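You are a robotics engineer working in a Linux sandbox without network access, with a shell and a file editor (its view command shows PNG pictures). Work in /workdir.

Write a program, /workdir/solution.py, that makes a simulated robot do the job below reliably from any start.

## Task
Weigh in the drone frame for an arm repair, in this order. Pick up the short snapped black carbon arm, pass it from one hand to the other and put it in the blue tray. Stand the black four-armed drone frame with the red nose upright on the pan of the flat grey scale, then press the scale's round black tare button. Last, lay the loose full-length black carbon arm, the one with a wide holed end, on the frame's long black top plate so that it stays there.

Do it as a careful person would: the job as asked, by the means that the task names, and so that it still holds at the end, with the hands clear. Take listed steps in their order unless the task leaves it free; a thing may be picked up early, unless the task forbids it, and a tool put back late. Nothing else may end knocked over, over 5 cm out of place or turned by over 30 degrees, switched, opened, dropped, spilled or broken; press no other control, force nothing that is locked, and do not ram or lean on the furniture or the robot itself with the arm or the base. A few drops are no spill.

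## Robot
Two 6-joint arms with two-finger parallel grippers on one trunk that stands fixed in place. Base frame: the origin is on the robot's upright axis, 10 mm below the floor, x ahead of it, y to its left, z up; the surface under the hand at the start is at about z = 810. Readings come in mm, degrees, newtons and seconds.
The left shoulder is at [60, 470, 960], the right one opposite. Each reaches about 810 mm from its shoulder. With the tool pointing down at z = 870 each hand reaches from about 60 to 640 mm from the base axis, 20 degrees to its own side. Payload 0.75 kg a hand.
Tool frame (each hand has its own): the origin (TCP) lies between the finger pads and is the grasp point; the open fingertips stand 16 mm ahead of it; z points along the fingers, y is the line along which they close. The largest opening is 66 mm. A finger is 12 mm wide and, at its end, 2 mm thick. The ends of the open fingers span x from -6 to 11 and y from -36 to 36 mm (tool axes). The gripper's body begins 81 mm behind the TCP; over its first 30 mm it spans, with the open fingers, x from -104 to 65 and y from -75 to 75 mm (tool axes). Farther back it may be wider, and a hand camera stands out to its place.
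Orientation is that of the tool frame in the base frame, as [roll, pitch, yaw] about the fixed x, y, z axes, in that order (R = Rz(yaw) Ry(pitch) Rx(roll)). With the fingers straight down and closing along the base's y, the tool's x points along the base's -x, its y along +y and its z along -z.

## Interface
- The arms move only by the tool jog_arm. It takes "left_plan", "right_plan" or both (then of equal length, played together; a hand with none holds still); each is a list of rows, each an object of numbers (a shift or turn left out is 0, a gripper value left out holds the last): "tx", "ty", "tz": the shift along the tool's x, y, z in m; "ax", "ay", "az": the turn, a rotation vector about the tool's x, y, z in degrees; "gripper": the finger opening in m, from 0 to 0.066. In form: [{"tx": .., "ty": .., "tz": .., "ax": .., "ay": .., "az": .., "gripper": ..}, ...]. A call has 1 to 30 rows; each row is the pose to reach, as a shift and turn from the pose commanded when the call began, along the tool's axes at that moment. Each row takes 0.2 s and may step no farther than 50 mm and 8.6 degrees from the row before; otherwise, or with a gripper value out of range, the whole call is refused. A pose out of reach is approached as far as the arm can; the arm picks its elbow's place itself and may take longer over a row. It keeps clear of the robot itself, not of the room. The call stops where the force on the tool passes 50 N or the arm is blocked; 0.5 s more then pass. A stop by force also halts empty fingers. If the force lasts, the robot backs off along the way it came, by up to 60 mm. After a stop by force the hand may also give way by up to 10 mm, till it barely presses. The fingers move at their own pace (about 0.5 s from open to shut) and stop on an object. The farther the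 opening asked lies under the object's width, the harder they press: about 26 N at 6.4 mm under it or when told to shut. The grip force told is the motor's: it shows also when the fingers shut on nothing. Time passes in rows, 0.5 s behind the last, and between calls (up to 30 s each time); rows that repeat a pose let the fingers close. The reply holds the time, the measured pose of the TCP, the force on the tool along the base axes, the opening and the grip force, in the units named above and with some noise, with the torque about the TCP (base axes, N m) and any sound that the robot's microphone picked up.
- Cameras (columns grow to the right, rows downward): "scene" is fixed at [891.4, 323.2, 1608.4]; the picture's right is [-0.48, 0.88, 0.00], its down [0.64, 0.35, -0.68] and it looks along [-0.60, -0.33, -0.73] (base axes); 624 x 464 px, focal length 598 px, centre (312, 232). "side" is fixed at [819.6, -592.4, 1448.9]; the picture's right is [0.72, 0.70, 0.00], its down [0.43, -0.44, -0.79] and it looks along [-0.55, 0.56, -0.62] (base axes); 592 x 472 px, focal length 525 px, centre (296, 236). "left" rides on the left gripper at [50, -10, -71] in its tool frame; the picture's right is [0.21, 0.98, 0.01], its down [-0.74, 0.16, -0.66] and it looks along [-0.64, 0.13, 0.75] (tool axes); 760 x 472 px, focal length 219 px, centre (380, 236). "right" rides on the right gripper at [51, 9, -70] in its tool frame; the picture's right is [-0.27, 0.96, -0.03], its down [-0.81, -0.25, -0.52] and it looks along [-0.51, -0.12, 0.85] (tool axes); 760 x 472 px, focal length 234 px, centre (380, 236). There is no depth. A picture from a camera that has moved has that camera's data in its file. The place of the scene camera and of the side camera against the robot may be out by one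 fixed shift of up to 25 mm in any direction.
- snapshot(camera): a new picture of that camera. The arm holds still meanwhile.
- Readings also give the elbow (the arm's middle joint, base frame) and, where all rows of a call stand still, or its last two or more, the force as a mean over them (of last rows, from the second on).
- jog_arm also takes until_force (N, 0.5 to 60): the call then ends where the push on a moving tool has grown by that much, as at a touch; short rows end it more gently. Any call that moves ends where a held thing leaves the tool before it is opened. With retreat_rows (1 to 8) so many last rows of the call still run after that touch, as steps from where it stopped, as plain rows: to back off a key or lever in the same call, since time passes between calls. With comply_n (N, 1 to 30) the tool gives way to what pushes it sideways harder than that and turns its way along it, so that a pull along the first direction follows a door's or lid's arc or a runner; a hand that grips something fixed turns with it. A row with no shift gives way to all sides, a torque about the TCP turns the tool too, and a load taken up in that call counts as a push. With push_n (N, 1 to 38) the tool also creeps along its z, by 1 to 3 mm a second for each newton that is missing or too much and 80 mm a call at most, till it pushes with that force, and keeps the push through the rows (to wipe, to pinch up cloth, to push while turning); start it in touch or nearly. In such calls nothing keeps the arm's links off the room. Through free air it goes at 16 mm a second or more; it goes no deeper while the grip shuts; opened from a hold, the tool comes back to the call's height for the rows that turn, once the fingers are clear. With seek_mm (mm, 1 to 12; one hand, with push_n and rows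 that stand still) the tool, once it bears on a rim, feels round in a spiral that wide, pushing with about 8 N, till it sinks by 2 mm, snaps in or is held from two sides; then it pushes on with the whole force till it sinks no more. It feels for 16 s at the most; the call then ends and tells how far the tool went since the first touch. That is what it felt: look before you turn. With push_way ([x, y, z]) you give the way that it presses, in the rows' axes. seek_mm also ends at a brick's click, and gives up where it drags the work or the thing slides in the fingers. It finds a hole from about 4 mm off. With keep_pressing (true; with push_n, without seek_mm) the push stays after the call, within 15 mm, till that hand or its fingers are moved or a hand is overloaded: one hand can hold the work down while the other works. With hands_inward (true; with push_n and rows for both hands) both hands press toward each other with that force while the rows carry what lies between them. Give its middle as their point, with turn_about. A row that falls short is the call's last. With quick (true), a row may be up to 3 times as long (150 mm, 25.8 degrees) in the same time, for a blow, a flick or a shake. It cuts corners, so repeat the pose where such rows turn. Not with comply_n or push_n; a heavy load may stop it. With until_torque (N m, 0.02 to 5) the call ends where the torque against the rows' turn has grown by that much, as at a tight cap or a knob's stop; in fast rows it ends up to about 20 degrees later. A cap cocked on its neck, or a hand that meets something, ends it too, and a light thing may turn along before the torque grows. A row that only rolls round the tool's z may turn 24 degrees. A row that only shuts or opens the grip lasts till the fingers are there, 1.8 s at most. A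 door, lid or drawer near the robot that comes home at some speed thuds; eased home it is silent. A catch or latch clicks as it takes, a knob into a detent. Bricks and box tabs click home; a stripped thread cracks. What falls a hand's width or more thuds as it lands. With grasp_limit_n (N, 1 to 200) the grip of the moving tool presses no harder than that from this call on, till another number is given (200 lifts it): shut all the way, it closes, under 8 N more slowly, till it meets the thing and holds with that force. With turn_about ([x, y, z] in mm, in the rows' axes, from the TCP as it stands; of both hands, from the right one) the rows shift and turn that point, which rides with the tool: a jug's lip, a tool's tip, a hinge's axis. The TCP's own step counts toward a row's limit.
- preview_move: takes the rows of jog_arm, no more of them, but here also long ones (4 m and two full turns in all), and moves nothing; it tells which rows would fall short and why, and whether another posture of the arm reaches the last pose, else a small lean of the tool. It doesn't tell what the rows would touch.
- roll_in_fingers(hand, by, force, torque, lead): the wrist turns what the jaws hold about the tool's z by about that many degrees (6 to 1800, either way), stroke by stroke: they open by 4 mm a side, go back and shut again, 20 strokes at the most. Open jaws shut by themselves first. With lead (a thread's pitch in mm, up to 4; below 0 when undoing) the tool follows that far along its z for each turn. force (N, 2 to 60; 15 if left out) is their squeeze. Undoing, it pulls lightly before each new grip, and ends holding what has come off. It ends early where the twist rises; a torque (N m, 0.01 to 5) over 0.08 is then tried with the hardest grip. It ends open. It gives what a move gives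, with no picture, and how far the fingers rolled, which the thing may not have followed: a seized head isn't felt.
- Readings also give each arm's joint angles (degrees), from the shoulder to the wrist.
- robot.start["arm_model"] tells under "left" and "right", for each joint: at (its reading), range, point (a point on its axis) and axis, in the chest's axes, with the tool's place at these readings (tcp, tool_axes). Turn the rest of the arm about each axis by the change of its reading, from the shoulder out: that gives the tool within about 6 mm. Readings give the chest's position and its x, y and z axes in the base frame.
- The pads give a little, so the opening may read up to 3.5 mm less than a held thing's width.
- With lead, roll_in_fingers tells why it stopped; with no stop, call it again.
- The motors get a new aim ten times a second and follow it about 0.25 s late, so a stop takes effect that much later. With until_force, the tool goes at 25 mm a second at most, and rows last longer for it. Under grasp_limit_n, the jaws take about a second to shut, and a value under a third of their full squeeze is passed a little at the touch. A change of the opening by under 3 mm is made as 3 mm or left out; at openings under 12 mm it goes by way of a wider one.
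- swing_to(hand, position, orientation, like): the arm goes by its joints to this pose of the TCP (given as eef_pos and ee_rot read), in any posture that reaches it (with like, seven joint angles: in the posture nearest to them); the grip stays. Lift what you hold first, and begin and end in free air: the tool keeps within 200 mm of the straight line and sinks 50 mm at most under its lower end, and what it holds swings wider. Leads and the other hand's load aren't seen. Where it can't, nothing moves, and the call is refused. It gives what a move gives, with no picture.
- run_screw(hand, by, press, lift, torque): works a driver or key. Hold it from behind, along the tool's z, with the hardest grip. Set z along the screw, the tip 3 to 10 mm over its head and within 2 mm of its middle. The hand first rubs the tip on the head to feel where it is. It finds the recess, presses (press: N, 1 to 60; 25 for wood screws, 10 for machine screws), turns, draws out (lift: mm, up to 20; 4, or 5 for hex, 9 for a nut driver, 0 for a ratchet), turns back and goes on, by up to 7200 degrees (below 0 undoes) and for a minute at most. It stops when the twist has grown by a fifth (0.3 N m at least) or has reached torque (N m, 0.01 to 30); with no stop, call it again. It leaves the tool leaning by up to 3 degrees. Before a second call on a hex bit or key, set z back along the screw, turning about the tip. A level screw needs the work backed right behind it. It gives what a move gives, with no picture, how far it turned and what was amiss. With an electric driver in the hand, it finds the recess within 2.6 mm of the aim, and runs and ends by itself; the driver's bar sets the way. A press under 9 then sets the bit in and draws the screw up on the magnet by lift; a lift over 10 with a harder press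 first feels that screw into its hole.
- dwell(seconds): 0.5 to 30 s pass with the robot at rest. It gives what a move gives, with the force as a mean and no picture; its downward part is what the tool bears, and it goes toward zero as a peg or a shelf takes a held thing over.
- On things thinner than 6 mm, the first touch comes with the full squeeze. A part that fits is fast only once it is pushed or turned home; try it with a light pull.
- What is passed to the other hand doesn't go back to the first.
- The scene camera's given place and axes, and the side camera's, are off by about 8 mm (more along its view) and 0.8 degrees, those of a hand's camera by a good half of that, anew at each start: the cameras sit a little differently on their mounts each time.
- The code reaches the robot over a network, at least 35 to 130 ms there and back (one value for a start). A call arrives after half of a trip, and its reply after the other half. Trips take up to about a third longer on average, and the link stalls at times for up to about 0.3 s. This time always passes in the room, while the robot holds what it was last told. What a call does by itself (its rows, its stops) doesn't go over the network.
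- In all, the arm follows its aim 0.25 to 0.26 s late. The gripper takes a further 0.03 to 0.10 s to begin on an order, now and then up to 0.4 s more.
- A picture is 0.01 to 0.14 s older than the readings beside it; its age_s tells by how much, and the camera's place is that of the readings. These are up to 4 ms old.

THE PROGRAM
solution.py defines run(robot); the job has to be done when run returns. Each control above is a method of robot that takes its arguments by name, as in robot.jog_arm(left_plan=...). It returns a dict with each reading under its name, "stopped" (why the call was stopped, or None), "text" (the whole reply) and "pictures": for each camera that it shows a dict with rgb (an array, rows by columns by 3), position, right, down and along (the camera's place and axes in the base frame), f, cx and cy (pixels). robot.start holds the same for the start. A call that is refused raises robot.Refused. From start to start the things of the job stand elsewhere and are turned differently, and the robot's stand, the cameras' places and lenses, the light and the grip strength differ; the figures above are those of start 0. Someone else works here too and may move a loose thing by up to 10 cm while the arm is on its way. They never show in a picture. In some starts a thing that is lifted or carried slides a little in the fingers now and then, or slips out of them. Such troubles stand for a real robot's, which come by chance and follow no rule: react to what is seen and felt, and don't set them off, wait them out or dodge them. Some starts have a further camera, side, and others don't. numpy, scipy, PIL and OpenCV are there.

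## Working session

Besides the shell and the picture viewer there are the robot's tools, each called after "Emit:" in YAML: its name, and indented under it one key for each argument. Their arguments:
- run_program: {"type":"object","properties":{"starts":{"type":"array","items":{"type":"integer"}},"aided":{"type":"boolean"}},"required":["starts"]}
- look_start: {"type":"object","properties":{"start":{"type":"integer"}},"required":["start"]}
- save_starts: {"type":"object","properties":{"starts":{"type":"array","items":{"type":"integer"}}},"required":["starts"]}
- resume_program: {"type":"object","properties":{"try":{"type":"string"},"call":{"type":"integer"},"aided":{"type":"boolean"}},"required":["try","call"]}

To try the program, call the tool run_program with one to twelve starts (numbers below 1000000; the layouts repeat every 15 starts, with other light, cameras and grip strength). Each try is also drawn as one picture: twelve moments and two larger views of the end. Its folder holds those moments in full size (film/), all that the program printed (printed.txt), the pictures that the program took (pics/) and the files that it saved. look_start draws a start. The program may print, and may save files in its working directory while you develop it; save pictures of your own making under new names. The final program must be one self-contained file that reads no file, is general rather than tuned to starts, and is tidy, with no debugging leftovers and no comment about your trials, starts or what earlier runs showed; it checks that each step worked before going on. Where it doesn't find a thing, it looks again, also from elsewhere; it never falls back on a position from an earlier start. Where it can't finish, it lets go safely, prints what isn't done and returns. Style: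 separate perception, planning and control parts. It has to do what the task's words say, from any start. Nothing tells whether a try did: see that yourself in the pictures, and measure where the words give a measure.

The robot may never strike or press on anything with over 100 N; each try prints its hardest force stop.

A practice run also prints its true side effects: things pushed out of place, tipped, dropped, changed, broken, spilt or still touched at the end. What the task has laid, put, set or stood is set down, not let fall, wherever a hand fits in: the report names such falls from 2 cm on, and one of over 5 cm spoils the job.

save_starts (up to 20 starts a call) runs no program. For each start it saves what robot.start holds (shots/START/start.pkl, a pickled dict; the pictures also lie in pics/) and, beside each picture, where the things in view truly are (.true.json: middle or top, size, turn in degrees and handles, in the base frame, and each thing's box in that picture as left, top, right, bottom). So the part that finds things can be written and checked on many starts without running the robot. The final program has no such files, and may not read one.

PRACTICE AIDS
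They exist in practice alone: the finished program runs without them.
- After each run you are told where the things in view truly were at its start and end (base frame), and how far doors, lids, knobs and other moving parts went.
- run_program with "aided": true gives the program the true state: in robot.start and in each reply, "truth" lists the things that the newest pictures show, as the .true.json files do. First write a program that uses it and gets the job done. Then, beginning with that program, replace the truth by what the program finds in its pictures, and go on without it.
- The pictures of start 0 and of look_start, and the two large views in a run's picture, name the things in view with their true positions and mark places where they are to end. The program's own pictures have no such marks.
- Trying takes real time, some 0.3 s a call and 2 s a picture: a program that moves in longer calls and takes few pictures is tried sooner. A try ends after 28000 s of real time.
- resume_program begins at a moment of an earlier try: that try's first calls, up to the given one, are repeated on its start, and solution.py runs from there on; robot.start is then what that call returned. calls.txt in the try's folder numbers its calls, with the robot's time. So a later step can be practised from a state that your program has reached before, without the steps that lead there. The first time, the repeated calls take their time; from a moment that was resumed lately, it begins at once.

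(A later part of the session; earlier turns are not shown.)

```bash
cd /workdir/dev; cat debug.py mock.py build.sh lg ed.py mont.py; ls; ls ../runs ../runs/009_start4
```

```text
# ---------------- development only ----------------
import sys as _sys, pickle as _pickle, traceback as _tb, os as _os
np.set_printoptions(precision=1, suppress=True, linewidth=220)
_L = None; _J = {}; _TRUTH = {}; _PICS = []
def _log(*a): print(*a, file=_L, flush=True)
def _truth(things):
    for t in things:
        k = {'snapped carbon arm': (SNAPPED, 0), 'spare carbon arm': (SPARE, 0), 'drone frame': (FRAME, 90), 'bench scale': (SCALE, 90), 'parts tray': (TRAY, 0)}.get(t['name'])
        if k and 'centre' in t: _TRUTH[k[0]] = (np.r_[t['centre'][:2], t['foot_top_z']], t['yaw'] + k[1], t.get('tilt'))
class _Robot:
    def __init__(s, r): s.r = r; s.start = r.start; s.Refused = r.Refused; s.n = 0; _truth(r.start.get('truth', []))
    def __getattr__(s, name):
        def call(**k):
            s.n += 1
            rep = getattr(s.r, name)(**k); _truth(rep.get('truth', []))
            if name == 'swing_to': _J['touch'+k['hand']] = 0; _log(f"    #{s.n} t{rep['clock']:.0f} anchor", np.array(rep[k['hand']+'_eef_pos']) - k['position'])
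            if name == 'jog_arm':
                h = 'left' if 'left_plan' in k else 'right'
                if rep['stopped']: _J['touch'+h] = _J.get('touch'+h, 0) + 1
                snd = [l for l in rep['text'].split('\n') if 'sound' in l.lower() or 'heard' in l.lower() or 'short' in l.lower()]
                _log(f"    #{s.n} t{rep['clock']:.0f} {h[0]} n{len(k[h+'_plan'])}", {a: b for a, b in k.items() if 'plan' not in a} or '', np.array(rep[h+'_eef_pos']), 'F', np.array(rep[h+'_wrist_force']).round(), 'gap', rep['right_finger_gap'], rep['left_finger_gap'], 'TOUCHED' if 'as was asked' in (rep['stopped'] or '') else (rep['stopped'] or '')[:210], *snd)
            return rep
        return call
def _p(T): return f'({T[0,3]:.1f},{T[1,3]:.1f},{T[2,3]-_J["w"].bench:.1f} y{yaw_of(T):.0f} t{np.degrees(np.arcsin(T[2,0])):.0f},{np.degrees(np.arcsin(T[2,1])):.0f})'
def _wrap(cls, name, before=None, after=None):
    f = getattr(cls, name)
    def g(s, *a, **k):
        if before: before(s, *a, **k)
        r = f(s, *a, **k)
        if after: after(s, r, *a, **k)
        return r
    setattr(cls, name, g)
_SUR = []
_wrap(World, '__init__', after=lambda s, r, *a: _J.update(w=s))
_wrap(Estimator, 'surprise', after=lambda s, r, e: _SUR.append(round(r)))
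def _np(s, pic, cam, data): pic.raw = data['rgb']; pic.n = _J['r'].n; pic.notes = []; pic.marks = []; _PICS.append(pic)
_wrap(World, 'note_picture', after=_np)
def _ns0(s, pic, name, fit): _J['old'] = s.places.get(name); _SUR.clear()
def _ns(s, ok, pic, name, fit):
    pic.notes.append(f"{name[:2]}{'' if ok else '!'}{'*' if s.places.get(name) is not _J['old'] else ''} {fit.support:.2f}/{fit.shown:.1f}/{','.join(map(str,_SUR))}")
    pic.marks.append((ok, pic.project(apply(sized(fit.frame, s.estimate[name][0], fit.width), slab_contour(pic, SHAPES[name], fit.frame)[0]))))
_wrap(World, 'note_sighting', before=_ns0, after=_ns)
_wrap(World, 'note_fingers', after=lambda s, ok, pic, fit: pic.notes.append(f"fi{'' if ok else '!'} {fit.support:.2f}/{_SUR[-1]}"))
def _st(s, seen, pics, wanted):
    for pic in pics:
        _log(f'    #{pic.n} PIC {pic.name}:', ' '.join(pic.notes))
        im = pic.raw.copy()
        for ok, px in pic.marks:
            for u in px.round().astype(int): cv2.circle(im, tuple(u), 1, (0, 255, 0) if ok else (255, 0, 0), -1)
        cv2.drawContours(im, cv2.findContours(pic.hidden, cv2.RETR_LIST, cv2.CHAIN_APPROX_NONE)[0], -1, (0, 120, 255), 1)
        cv2.putText(im, f'{pic.n} {pic.name}', (5, 20), 0, 0.7, (255, 0, 255), 2)
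        cv2.imwrite(f'ov_{pic.n:03d}_{pic.name}.jpg', im[..., ::-1])
    if len(wanted) < 5:
        for n in wanted:
            if n in s.world.places: _log('     ', n, 'seen' if n in seen else 'NOT SEEN', _p(s.world.frame(n)), s.world.estimate[s.world.places[n].correction] if s.world.holder(n) else '', 'true', *_TRUTH.get(n, ''))
_wrap(Eyes, 'study', after=_st)
def _fo(s, r, path, *a): _log('        miss', s.tool[:3, 3] - path[-1][:3, 3], f'{separation(s.tool, path[-1])[1]:.1f}deg q', s.joints.round(), ''); _DATA.append((s.hand, _J.get('touch'+s.hand, 0), s.world.held_by(s.hand), s.onward.copy(), _J['q0'], s.joints, s.kinematics.backward(s.commanded), s.kinematics.levers(s.joints), s.tool[:3, 3] - path[-1][:3, 3]))
_DATA = []
_wrap(Arm, '_follow', before=lambda s, *a: _J.update(q0=s.joints), after=_fo)
_ll = lettering_length
def lettering_length(p, f):
    r = _ll(p, f); _log('  LETTERING', r); return r
_wrap(Arm, 'touch_down', after=lambda s, r, t, *a, **k: _log('  TOUCH miss', round(s.tool[2, 3] - t, 1)))
_wrap(Arm, 'grasp', after=lambda s, r, n: _log('  GRASP', n, s.gap))
for _n in [n for n in vars(Job) if callable(getattr(Job, n)) and n not in ('__init__', 'park', 'go', 'open_steps', 'back_off', 'advance')]:
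    _wrap(Job, _n, before=lambda s, *a, _n=_n, **k: _log(_n.upper(), *[x for x in a if isinstance(x, str)]))
_wrap(Planner, 'grip', after=lambda s, o, n, *a: _log('  plan', n, o.hand, f'cost {o.cost:.1f}', _p(s.world.frame(n) @ o.pose)))
_ti = Trouble.__init__
def _tinit(s, *a): _ti(s, *a); _log('TROUBLE', *a)
Trouble.__init__ = _tinit
_run = run
def run(robot):
    global _L
    _L = open('log.txt', 'w'); _J.clear(); _J['r'] = _Robot(robot); _PICS.clear(); _TRUTH.clear()
    try: _run(_J['r'])
    except Exception: _log(_tb.format_exc()); print('CRASH', _tb.format_exc()[-400:])
    w = _J['w']; _pickle.dump(_DATA, open('data.pkl', 'wb')); _DATA.clear()
    _log('END bench', round(w.bench, 1), 'arms', w.estimate['right'], w.estimate['left'], 'sizes', *[w.estimate[n] for n in SHAPES])
    for n in w.places: _log('  ', n, _p(w.frame(n)), *_TRUTH.get(n, ''))
"""Kinematic stand-in with perfect eyes: checks logic, reach and row limits."""
import sys,glob,os,time
exec(compile(''.join(open(f).read() for f in sorted(glob.glob('/workdir/dev/parts/*.py'))),'/workdir/solution.py','exec'))
from common import load,truth
from proto import truth_poses
np.set_printoptions(precision=0,suppress=True,linewidth=200)
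NM=dict(snapped=SNAPPED,spare=SPARE,drone=FRAME,scale=SCALE,tray=TRAY)
class Rob:
    class Refused(Exception): pass
    def __init__(s,st): s.start=st; s.c={h:read_pose(st,h) for h in HANDS}; s.g={h:66. for h in HANDS}; s.n=0; s.floor=None; s.width={h:0 for h in HANDS}; s.warn=set()
    def rep(s,stop=None):
        r={'stopped':stop,'text':''}; s.n+=1
        for h in HANDS: r[h+'_eef_pos']=s.c[h][:3,3]; r[h+'_ee_rot']=Rotation.from_matrix(s.c[h][:3,:3]).as_euler('xyz',degrees=True); r[h+'_finger_gap']=max(s.g[h],s.width[h])
        return r
    def swing_to(s,**k): return s.rep()
    def jog_arm(s,until_force=None,**k):
        (key,rows),=k.items(); h=key[:-5]; c0=s.c[h]; assert len(rows)<=30; K=s.w.kinematics[h]
        for r in rows:
            T=c0@pose(rotation([r['ax'],r['ay'],r['az']]),np.array([r['tx'],r['ty'],r['tz']])*1000); d,a=separation(T,s.c[h]); assert d<50 and a<8.6
            q=K.backward(T)
            if np.abs(q-K.backward(s.c[h])).max()>30: s.warn.add('jump')
            if (q<K.limits[:,0]+.1).any() or (q>K.limits[:,1]-.1).any() or q[4]<5 or q[2]<14: s.warn.add(f'limit{np.argmax((q<K.limits[:,0]+.1)|(q>K.limits[:,1]-.1)|(q<[-999,-999,14,-999,5,-999]))}@'+'/'.join(f.name for f in __import__('traceback').extract_stack()[3:-3]))
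            s.c[h]=T; s.g[h]=r.get('gripper',s.g[h]/1000)*1000
            if until_force and T[2,3]<s.floor: s.c[h]=raised(T,s.floor-T[2,3]); return s.rep('as was asked')
        return s.rep()
FRAME_LAG_PER_LEVER=0; LAGS*=0; LAGS_PER_LEVER*=0
_td,_gr,_re=Arm.touch_down,Arm.grasp,Arm.release
def td(s,h,*a): s.robot.floor=h; return _td(s,h,*a)
def gr(s,n,*a): s.robot.width[s.hand]=40 if n==FRAME and abs((inverse(s.world.frame(n))@s.tool)[1,3])<25 else 11; s.robot.log.append(s.hand[0]+':'+n[:2]); return _gr(s,n,*a)
def re(s,*a): _re(s,*a); s.robot.width[s.hand]=0
Arm.touch_down,Arm.grasp,Arm.release=td,gr,re
def search(s,p,n):
    w=s.robot.w=s.world; w.estimate.state[w.estimate.columns['bench']]=s.robot.W[SCALE][2,3]-BENCH_GUESS; w.places[n]=w._flat_place(n,s.robot.W[n]); return True
def study(s,p,w): s.world.unconfirmed.clear(); return set(SHAPES)
Eyes.search,Eyes.study,Eyes.take,Eyes.display_digits=search,study,lambda s,c:None,lambda s,c:1
def overlaps(W,n):
    m={}
    for k in W:
        im=np.zeros((700,500),np.uint8)
        for sl in SHAPES[k].slabs: cv2.fillPoly(im,[((apply(W[k],at_height(sl.outline,0))[:,:2]+[0,700])/2).astype(np.int32)],1)
        m[k]=im
    return any((cv2.dilate(m[n],np.ones((7,7)))&m[k]).any() for k in W if k!=n) or W[n][0,3]<290
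rng=np.random.default_rng(int(sys.argv[4]) if len(sys.argv)>4 else 0)
for s in range(int(sys.argv[1]),int(sys.argv[2])):
    r=Rob(load(s%15)); r.W=W={NM[k]:v for k,v in truth_poses(truth(s%15).values()).items()}; r.log=[]; note=''
    if len(sys.argv)>3:
        n=NM[sys.argv[3]]; T=W[n]
        while True:
            a=rng.uniform(0,6.3); d=rng.uniform(60,100); W[n]=flat_pose(T[0,3]+d*np.cos(a),T[1,3]+d*np.sin(a),T[2,3],yaw_of(T)+rng.uniform(-30,30))
            if not overlaps(W,n): break
        note=f'{W[n][:2,3]} {yaw_of(W[n]):.0f}'
    out=[]; import builtins; pr=print; builtins.print=lambda *a:out.append(' '.join(a))
    try: run(r)
    finally: builtins.print=pr
    print(s,note,r.n,*r.log,*r.warn,*list(dict.fromkeys(out))[:1],flush=True)
#!/bin/bash
cd /workdir/dev
if [ "$1" = final ]; then cat parts/*.py > ../solution.py; else cat parts/*.py debug.py $2 > ../solution.py; fi
python3 -m py_compile ../solution.py && wc -l ../solution.py
#!/bin/bash
# lg run from to
sed -z 's/\n        miss/ miss/g' /workdir/runs/$1/log.txt | sed 's/stopped in row.*hand): the force on the tool changed.*/STOP/; s/  */ /g; s/\[ /[/g' | awk -v a=$2 -v b=$3 '{ if (match($0,/#[0-9]+/)) n=substr($0,RSTART+1,RLENGTH-1)+0; if (n>=a && n<=b) print }' | cut -c1-${4:-150}
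def sub(p,*pairs):
    p='/workdir/dev/'+p; s=open(p).read()
    for a,b in zip(pairs[::2],pairs[1::2]):
        assert s.count(a)==1,(p,a,s.count(a)); s=s.replace(a,b)
    open(p,'w').write(s)
def cut(p,a,b,new):
    p='/workdir/dev/'+p; s=open(p).read(); i=s.index(a); j=s.index(b,i) if b else len(s)
    open(p,'w').write(s[:i]+new+s[j:])
import sys,glob,cv2
from common import grid
d=glob.glob(f'/workdir/runs/{sys.argv[1]}')[0]
fs=[f for n in sys.argv[2:] for f in sorted(glob.glob(f'{d}/ov_{int(n):03d}_*.jpg'))]
cv2.imwrite('/workdir/view/a.png',grid([cv2.imread(f) for f in fs],min(3,len(fs)) if len(fs)!=4 else 2,0.75 if len(fs)>4 else 1))
__pycache__
build.sh
common.py
debug.py
ed.py
err0.pkl
finger.pkl
fingerfit.py
kin.py
lagfit.py
lg
mock.py
mont.py
o1.txt
o2.txt
parts
parts_v1
proto.py
t1.py
t10.py
t2.py
t3.py
t4.py
t5.py
t6.py
t7.py
t8.py
t9.py
t9b.py
../runs:
002_start0
003_start0
003_start1
004_start0
006_start0
007_start1
007_start10
007_start2
007_start3
008_start1
008_start10
008_start2
008_start3
009_start1
009_start2
009_start4
009_start5
009_start6
009_start7

../runs/009_start4:
calls.txt
data.pkl
film
film.png
log.txt
ov_000_left.jpg
ov_000_right.jpg
ov_000_scene.jpg
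ov_000_side.jpg
ov_005_right.jpg
ov_007_right.jpg
ov_014_right.jpg
ov_017_right.jpg
ov_020_left.jpg
ov_022_right.jpg
ov_023_left.jpg
ov_035_scene.jpg
ov_036_side.jpg
ov_037_left.jpg
ov_039_scene.jpg
ov_040_side.jpg
ov_041_left.jpg
ov_051_left.jpg
ov_056_right.jpg
ov_058_right.jpg
ov_065_right.jpg
ov_068_scene.jpg
ov_069_side.jpg
ov_070_right.jpg
ov_079_right.jpg
ov_083_right.jpg
ov_085_right.jpg
ov_091_right.jpg
ov_094_right.jpg
ov_096_right.jpg
ov_104_right.jpg
ov_107_scene.jpg
ov_108_side.jpg
ov_109_right.jpg
ov_118_right.jpg
ov_121_scene.jpg
ov_122_side.jpg
pics
printed.txt
solution.py
```

```bash
cd /workdir/dev; ./lg 009_start4 14 52 190; cat ../runs/009_start4/printed.txt | head
```

```text
 #14 PIC right: sp 0.97/0.9/5 sn 0.88/0.6/6
 snapped arm seen (377.1,-339.6,37.5 y-163 t-4,-0) [2.3 -0.4 -0.4 -0.4 -4.4 -0.2] true [384. -343. 834. 839.] -163.0 0
HAND_OVER
CARRY snapped arm
 #15 t31 r n21 [426.8 -83.1 860.1] F [-0. -2. 6.] gap 13.5 66.0 
 #16 t33 r n5 [427.5 -57.8 862.7] F [3. 1. 6.] gap 13.5 66.0 miss [0.6 1.8 11.6] 0.6deg q [40. 33. 88. 38. 42. 101.] 
 #17 PIC right: sc 0.84/0.6/4 sn 0.88/0.6/3
 snapped arm seen (424.9,-27.1,55.3 y91 t-0,-1) [3.4 -0.4 -1.5 -0.8 -5.2 -0.5] true [431. -29. 850. 862.] 90.0 5
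 #18 t38 l n21 [408. 126.3 945. ] F [-13. 11. -2.] gap 13.5 34.0 
 #19 t40 l n8 [429.7 59.4 928.8] F [-13. 12. 0.] gap 13.5 34.0 miss [-0.7 0.3 -3.5] 0.6deg q [38. 26. 89. 44. 44. 103.] 
 #20 PIC left: fi 0.72/0 dr 0.97/0.7/0 tr 0.99/0.2/2 sc 0.97/0.8/6 sp 0.98/0.5/2 sn* 0.91/0.7/38,1
 snapped arm seen (424.5,-31.8,54.7 y90 t8,0) [-5.5 -0.2 -1.8 0. 2.7 1. ] true [431. -29. 850. 862.] 90.0 5
 #21 t43 l n6 [433. 9.2 892.6] F [-16. 15. -1.] gap 13.5 34.0 miss [0.9 0.1 -0.3] 0.3deg q [43. 37. 74. 31. 48. 118.] 
 #22 PIC right: sc 0.82/0.6/1 sn* 0.87/0.6/47,2
 snapped arm seen (424.5,-27.6,57.1 y91 t-5,-1) [7.5 -0.1 -3.6 -0.5 -10.3 -1.1] true [431. -29. 850. 862.] 90.0 5
 #23 PIC left: fi 0.74/0 dr 0.99/0.3/4 sc 0.90/0.5/6 sn 0.91/0.7/27
 snapped arm seen (424.9,-30.0,53.5 y90 t3,-1) [-0.4 -0.8 -0.1 -1.1 -2.4 -0.3] true [431. -29. 850. 862.] 90.0 5
 #24 t45 l n4 [434.1 -4.9 866.8] F [2. -1. 6.] gap 13.5 34.0 miss [1.8 -2. 3.1] 0.2deg q [44. 39. 76. 39. 41. 110.] 
 #25 t46 l n3 [431.6 -4. 863. ] F [15. -13. -4.] gap 13.5 34.0 miss [-0.7 -1.2 -0.6] 0.3deg q [44. 39. 77. 40. 40. 109.] 
 #26 t50 l n7 [432. -4. 863.4] F [14. -13. -0.] gap 13.5 11.2 
 GRASP snapped arm 11.2
 #27 t51 r n5 [426.7 -58.1 860.8] F [2. 1. 3.] gap 31.0 11.2 
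 #28 t54 r n8 [429. -98.7 923.8] F [14. 11. -5.] gap 31.0 11.2 miss [1.7 0.4 6.5] 1.6deg q [36. 23. 92. 36. 47. 102.] 
SET_DOWN snapped arm
 #29 t54 anchor [-0.8 -0.7 -1.9]
 #30 t59 r n21 [339. -311.1 982. ] F [12. 8. 1.] gap 31.0 11.2 
 #31 t61 r n7 [308.9 -369.6 998.1] F [12. 6. 2.] gap 31.0 11.2 miss [-0.1 -1.9 -0.7] 0.1deg q [24. -17. 119. -3. 76. -0.] 
CARRY snapped arm
 #32 t66 l n21 [410.6 110.8 849.8] F [15. -15. 0.] gap 31.0 11.2 
 #33 t71 l n21 [435.4 242.7 843.1] F [5. -4. 4.] gap 31.0 11.5 
 #34 t73 l n7 [443.9 258.9 844.7] F [3. -2. 5.] gap 31.0 11.5 miss [-2.1 0.9 -2.3] 1.1deg q [46. 29. 101. -46. 62. -60.] 
 #35 PIC scene: dr 0.98/0.9/1 tr* 0.99/0.9/15689,0 sc 0.82/1.0/2 sp 0.98/1.0/1 sn* 0.85/0.9/60,8
 #36 PIC side: dr 0.98/1.0/0 tr 0.88/0.6/6 sc 0.93/0.9/2 sp 0.98/1.0/1
 #37 PIC left: tr 1.00/0.4/1 sn* 0.95/0.6/111,2
 snapped arm seen (457.9,285.1,48.9 y-131 t-1,1) [2.1 -0.2 -7.4 -0.4 1.3 -2.3] true [464. 281. 841. 849.] -130.0 3
 tray seen (513.2,339.5,-0.2 y44 t-0,-0) true [520. 335. 796. 818.] -136.0 0
CARRY snapped arm
 #38 t76 l n5 [495.1 316.5 836.3] F [13. -10. -0.] gap 31.0 11.5 miss [-2.6 2. -4.8] 0.8deg q [35. 29. 103. -50. 52. -70.] 
 #39 PIC scene: dr 0.98/0.9/0 tr 0.99/0.8/0 sc 0.89/1.0/7 sp 0.98/1.0/1 sn 0.92/0.6/1
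 #40 PIC side: dr 0.98/1.0/0 tr 0.87/0.5/3 sc 0.92/1.0/2 sp 0.98/1.0/1 sn 0.99/0.5/2
 #41 PIC left: tr 1.00/0.4/1 sn 0.96/0.6/1
 snapped arm seen (511.3,340.9,38.8 y-136 t-1,-1) [1.2 0.1 -6.7 -0.3 2.5 -2.5] true [517. 337. 832. 838.] -136.0 1
 tray seen (512.9,338.5,-0.2 y44 t-0,-0) true [520. 335. 796. 818.] -136.0 0
 #42 t78 l n4 [494.4 315.5 825.6] F [-5. 1. 5.] gap 31.0 11.2 miss [-2.5 1.7 -0.8] 0.7deg q [34. 30. 103. -49. 50. -70.] 
 #43 t79 l n3 [495.5 315.2 821.6] F [3. -4. 6.] gap 31.0 11.2 miss [1.2 -0.3 1.2] 0.4deg q [34. 30. 103. -50. 49. -69.] 
 #44 t80 l n5 {'until_force': 4.0} [496.3 315.2 812.3] F [-0. 2. -1.] gap 31.0 11.2 TOUCHED
 TOUCH miss -1.1
 #45 t81 l n1 [495.3 315.4 812.7] F [11. -6. -2.] gap 31.0 11.2 
 #46 t82 l n1 [495.2 315.9 812.9] F [8. -5. -4.] gap 31.0 11.2 
 #47 t83 l n1 [495.2 315.2 815.1] F [8. -6. -4.] gap 31.0 11.2 
 #48 t85 l n5 [495.1 315.2 815.8] F [7. -6. -9.] gap 31.0 29.2 
 #49 t86 l n4 [496.5 314.8 849.4] F [-1. 2. -10.] gap 31.0 29.2 miss [1.2 -0.5 3.6] 0.5deg q [34. 27. 103. -48. 52. -73.] 
 #50 t88 l n6 [471.5 288.1 896.6] F [-0. 2. -9.] gap 31.0 66.0 miss [1.1 -0.9 -0.1] 0.3deg q [39. 21. 102. -43. 59. -75.] 
 #51 PIC left: tr 0.99/0.8/11 sn 0.93/1.0/2
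 snapped arm seen (510.6,339.7,3.9 y-136 t-0,0) true [517. 336. 800. 805.] -136.0 0
 tray seen (513.1,339.0,-0.3 y44 t-0,-0) true [520. 335. 796. 818.] -136.0 0
STAND_FRAME_ON_SCALE
PICK drone frame
 plan drone frame right cost 7.4 (619.6,-83.5,34.4 y177 t-45,0)
APPROACH drone frame
 #52 t90 anchor [-0.3 0.4 -0.8]
The job is done.
```

View /workdir/runs/009_start4/film.png

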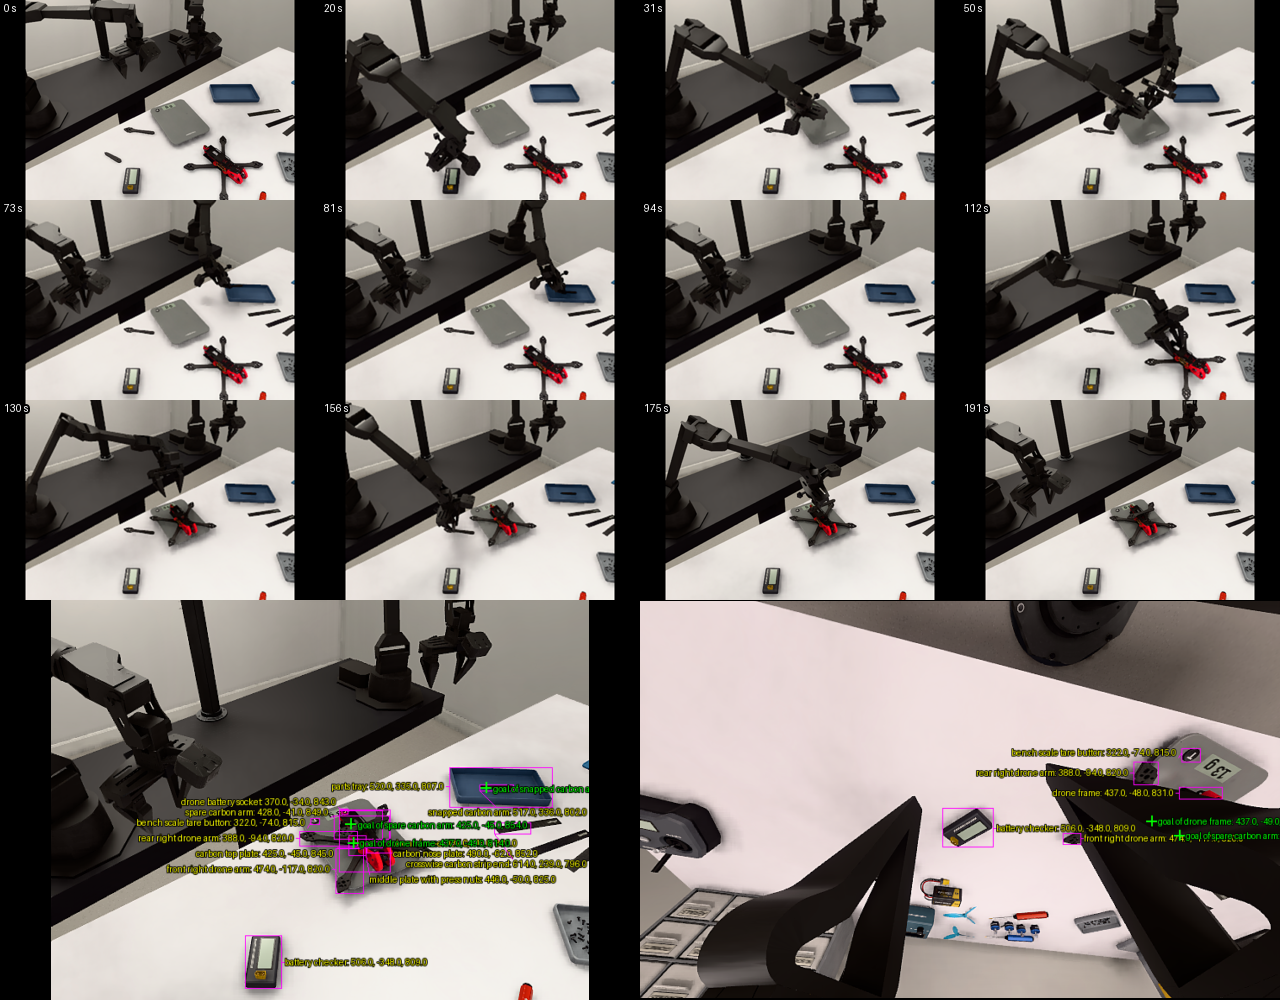

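```bash
cd /workdir/dev; grep -n "PRESS_TARE" ../runs/009_start7/log.txt | head -2; ./lg 009_start7 72 95 170; ls ../runs/009_start7/pics | head -40 | tr '\n' ' '; head -c 600 ../runs/009_start7/calls.txt; cat common.py | head -40
```

```text
152:PRESS_TARE_BUTTON
165:PRESS_TARE_BUTTON
 #72 t118 r n6 [340. -65.2 945.9] F [1. -1. -9.] gap 66.0 66.0 miss [0.8 -2.3 0.3] 0.6deg q [70. 21. 91. -43. 62. 95.] 
 #73 PIC right: dr 0.97/0.7/1 tr 0.90/0.3/4 sc 0.98/0.3/2 sp 0.96/1.0/2
 drone frame seen (399.9,-66.9,18.2 y-2 t0,0) true [401. -63. 827. 861.] -3.0 0
 scale seen (385.2,-66.0,0.4 y-3 t0,-0) true [386. -63. 809. 827.] -3.0 0
PRESS_TARE_BUTTON
 plan scale right cost 0.0 (297.4,-115.7,37.2 y-123 t0,-0)
APPROACH scale
 #74 t119 anchor [-0. -0. -1.4]
 #75 t123 r n20 [299.2 -113.5 956.2] F [2. 4. -5.] gap 0.0 66.0 miss [-0.5 -0.7 0.8] 0.3deg q [57. 16. 88. -2. 76. 5.] 
 #76 PIC right: dr 0.99/0.2/2 sp 0.98/0.5/2
 scale NOT SEEN (385.3,-66.0,0.4 y-3 t0,-0) true [386. -63. 809. 827.] -3.0 0
FIND scale
 #77 t127 r n12 [300.8 -364.8 1013. ] F [12. 6. 2.] gap 0.0 66.0 miss [-1.3 0.5 -1.3] 0.2deg q [25. -17. 116. -2. 81. 7.] 
 #78 PIC scene: dr 0.96/1.0/1 tr 0.92/1.0/8 sc 0.91/0.8/2 sp 0.98/1.0/0 sn 0.97/1.0/1
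 #79 PIC side: dr 0.91/1.0/1 tr 0.95/1.0/6 sc 0.92/0.7/4 sp 0.99/1.0/0 sn 0.95/1.0/4
PRESS_TARE_BUTTON
 plan scale right cost 0.0 (297.5,-115.6,37.3 y-123 t0,-0)
APPROACH scale
 #80 t131 r n12 [298.1 -115.3 955.7] F [-8. -13. -3.] gap 0.0 66.0 miss [-1.9 -2.1 0.8] 0.6deg q [57. 16. 88. -2. 77. 5.] 
 #81 PIC right: dr 0.99/0.2/2 sp 0.98/0.5/2
 scale NOT SEEN (385.3,-66.0,0.4 y-3 t0,-0) true [386. -63. 809. 827.] -3.0 0
FIND scale
 #82 t134 r n12 [300.5 -364. 1013.4] F [11. 6. 0.] gap 0.0 66.0 miss [-1.4 1.3 -0.7] 0.2deg q [25. -17. 117. -2. 81. 7.] 
 #83 PIC scene: dr 0.97/1.0/1 tr 0.92/1.0/8 sc 0.92/0.8/1 sp 0.98/1.0/0 sn 0.97/1.0/1
 #84 PIC side: dr 0.91/1.0/1 tr 0.95/1.0/5 sc 0.92/0.7/3 sp 0.99/1.0/0 sn 0.95/1.0/3
PRESS_TARE_BUTTON
 plan scale right cost 0.0 (297.6,-115.5,37.2 y-123 t0,-0)
APPROACH scale
 #85 t138 r n12 [299.8 -115.3 955. ] F [-9. -13. -3.] gap 0.0 66.0 miss [0. -2.1 0.2] 0.1deg q [57. 16. 88. -2. 76. 5.] 
 #86 PIC right: dr 0.98/0.2/2 sp 0.98/0.5/2
 scale NOT SEEN (385.4,-65.9,0.4 y-3 t0,-0) true [386. -63. 809. 827.] -3.0 0
FIND scale
 #87 t141 r n12 [306.7 -366.1 1013.8] F [12. 6. 2.] gap 0.0 66.0 miss [4.7 -0.9 -0.5] 0.1deg q [24. -16. 116. -2. 81. 6.] 
 #88 PIC scene: dr 0.96/1.0/0 tr 0.92/1.0/8 sc 0.93/0.8/1 sp 0.98/1.0/0 sn 0.97/1.0/1
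 #89 PIC side: dr 0.91/1.0/0 tr 0.95/1.0/6 sc 0.92/0.7/2 sp 0.99/1.0/0 sn 0.95/1.0/2
PRESS_TARE_BUTTON
 plan scale right cost 0.0 (297.7,-115.5,37.2 y-123 t0,-0)
APPROACH scale
 #90 t144 r n12 [298.9 -113.4 953. ] F [-8. -14. -4.] gap 0.0 66.0 miss [-1. -0.6 -2. ] 0.1deg q [57. 17. 88. -2. 76. 5.] 
 #91 PIC right: dr 0.98/0.2/2 sp 0.99/0.4/2
 scale NOT SEEN (385.5,-65.9,0.4 y-3 t0,-0) true [386. -63. 809. 827.] -3.0 0
FIND scale
 #92 t148 r n12 [300.5 -365.1 1014.9] F [12. 6. 2.] gap 0.0 66.0 miss [-1.2 0.3 0.8] 0.3deg q [25. -17. 116. -2. 82. 6.] 
 #93 PIC scene: dr 0.96/1.0/0 tr 0.92/1.0/6 sc 0.92/0.8/1 sp 0.98/1.0/0 sn 0.98/1.0/1
 #94 PIC side: dr 0.91/1.0/0 tr 0.95/1.0/5 sc 0.91/0.7/1 sp 0.98/1.0/0 sn 0.95/1.0/2
PRESS_TARE_BUTTON
 plan scale right cost 0.0 (297.7,-115.4,37.2 y-123 t0,-0)
APPROACH scale
 #95 t152 r n12 [301.1 -110.9 956.1] F [-8. -14. -5.] gap 0.0 66.0 miss [1.3 2.2 1.4] 0.3deg q [57. 17. 87. -2. 77. 5.] 
000_left.json 000_left.png 000_right.json 000_right.png 000_scene.json 000_scene.png 000_side.json 000_side.png 007_right.json 007_right.png 009_right.json 009_right.png 017_right.json 017_right.png 020_right.json 020_right.png 024_left.json 024_left.png 026_right.json 026_right.png 027_left.json 027_left.png 042_scene.json 042_scene.png 043_side.json 043_side.png 044_left.json 044_left.png 054_left.json 054_left.png 061_right.json 061_right.png 063_right.json 063_right.png 073_right.json 073_right.png 077_scene.json 077_scene.png 078_side.json 078_side.png 1 7.8 s swing_to
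2 12.1 s jog_arm
3 12.9 s swing_to
4 15.4 s jog_arm
5 15.5 s snapshot
6 17.7 s jog_arm
7 17.7 s snapshot
8 19.3 s jog_arm
9 20.7 s jog_arm
10 22.2 s jog_arm
11 24.6 s jog_arm
12 26.1 s jog_arm
13 26.2 s snapshot
14 31.2 s jog_arm
15 31.2 s snapshot
16 36.6 s jog_arm
17 38.7 s jog_arm
18 38.8 s snapshot
19 40.9 s jog_arm
20 40.9 s snapshot
21 41.2 s snapshot
22 43.4 s jog_arm
23 44.6 s jog_arm
24 45.7 s jog_arm
25 46.9 s jog_arm
26 49.2 s jog_arm
27 51.2 s jog_arm
28 53.3 s jog_arm
29 54.1 s swing_to
30 58.9 s jog_arm
31 60.6 s jog_arm
32 63.4 s jog_arm
33 63.5 s snapshot
34 63import pickle, json, glob, numpy as np, cv2
def load(s):
    return pickle.load(open(f'/workdir/shots/{s}/start.pkl','rb'))
def truth(s):
    T={}
    for f in glob.glob(f'/workdir/shots/{s}/pics/*.true.json'):
        for t in json.load(open(f))['things']:
            n=t['name']+(' top' if 'top' in t else '')
            T[n]=t
    return T
def grid(ims, cols, scale=1.0):
    h=max(i.shape[0] for i in ims); w=max(i.shape[1] for i in ims)
    rows=(len(ims)+cols-1)//cols
    out=np.zeros((rows*h,cols*w,3),np.uint8)
    for k,i in enumerate(ims):
        if i.ndim==2: i=np.dstack([i]*3)
        out[(k//cols)*h:(k//cols)*h+i.shape[0],(k%cols)*w:(k%cols)*w+i.shape[1]]=i
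    if scale!=1: out=cv2.resize(out,None,fx=scale,fy=scale,interpolation=cv2.INTER_AREA)
    return out
def save(name,rgb):
    cv2.imwrite('/workdir/view/'+name, rgb[...,::-1] if rgb.ndim==3 else rgb)
def camR(p): return np.array([p['right'],p['down'],p['along']])
def proj(p,X):
    Y=(np.asarray(X,float)-p['position'])@camR(p).T
    return np.stack([p['cx']+p['f']*Y[...,0]/Y[...,2],p['cy']+p['f']*Y[...,1]/Y[...,2]],-1)
def ortho(p,c,yaw,w,h,res,gamma=1):
    a=np.radians(yaw); u=(np.arange(int(w/res))+.5)*res-w/2; v=-((np.arange(int(h/res))+.5)*res-h/2)
    U,V=np.meshgrid(u,v)
    X=np.stack([c[0]+U*np.cos(a)-V*np.sin(a),c[1]+U*np.sin(a)+V*np.cos(a),np.full_like(U,c[2])],-1)
    uv=(proj(p,X)-0.5).astype(np.float32)
    im=cv2.remap(p['rgb'],uv[...,0],uv[...,1],cv2.INTER_CUBIC)
    return (255*(im/255.)**gamma).astype(np.uint8)
def ticks(im,res,step=10):
    im=im.copy();h,w=im.shape[:2]
    for x in np.arange(-300,301,step):
        for y in np.arange(-300,301,step):
            cv2.circle(im,(int(w/2+x/res),int(h/2-y/res)),2 if x%50==0 and y%50==0 else 1,(0,255,0) if x%50==0 and y%50==0 else (0,120,255),-1)
    return im
```

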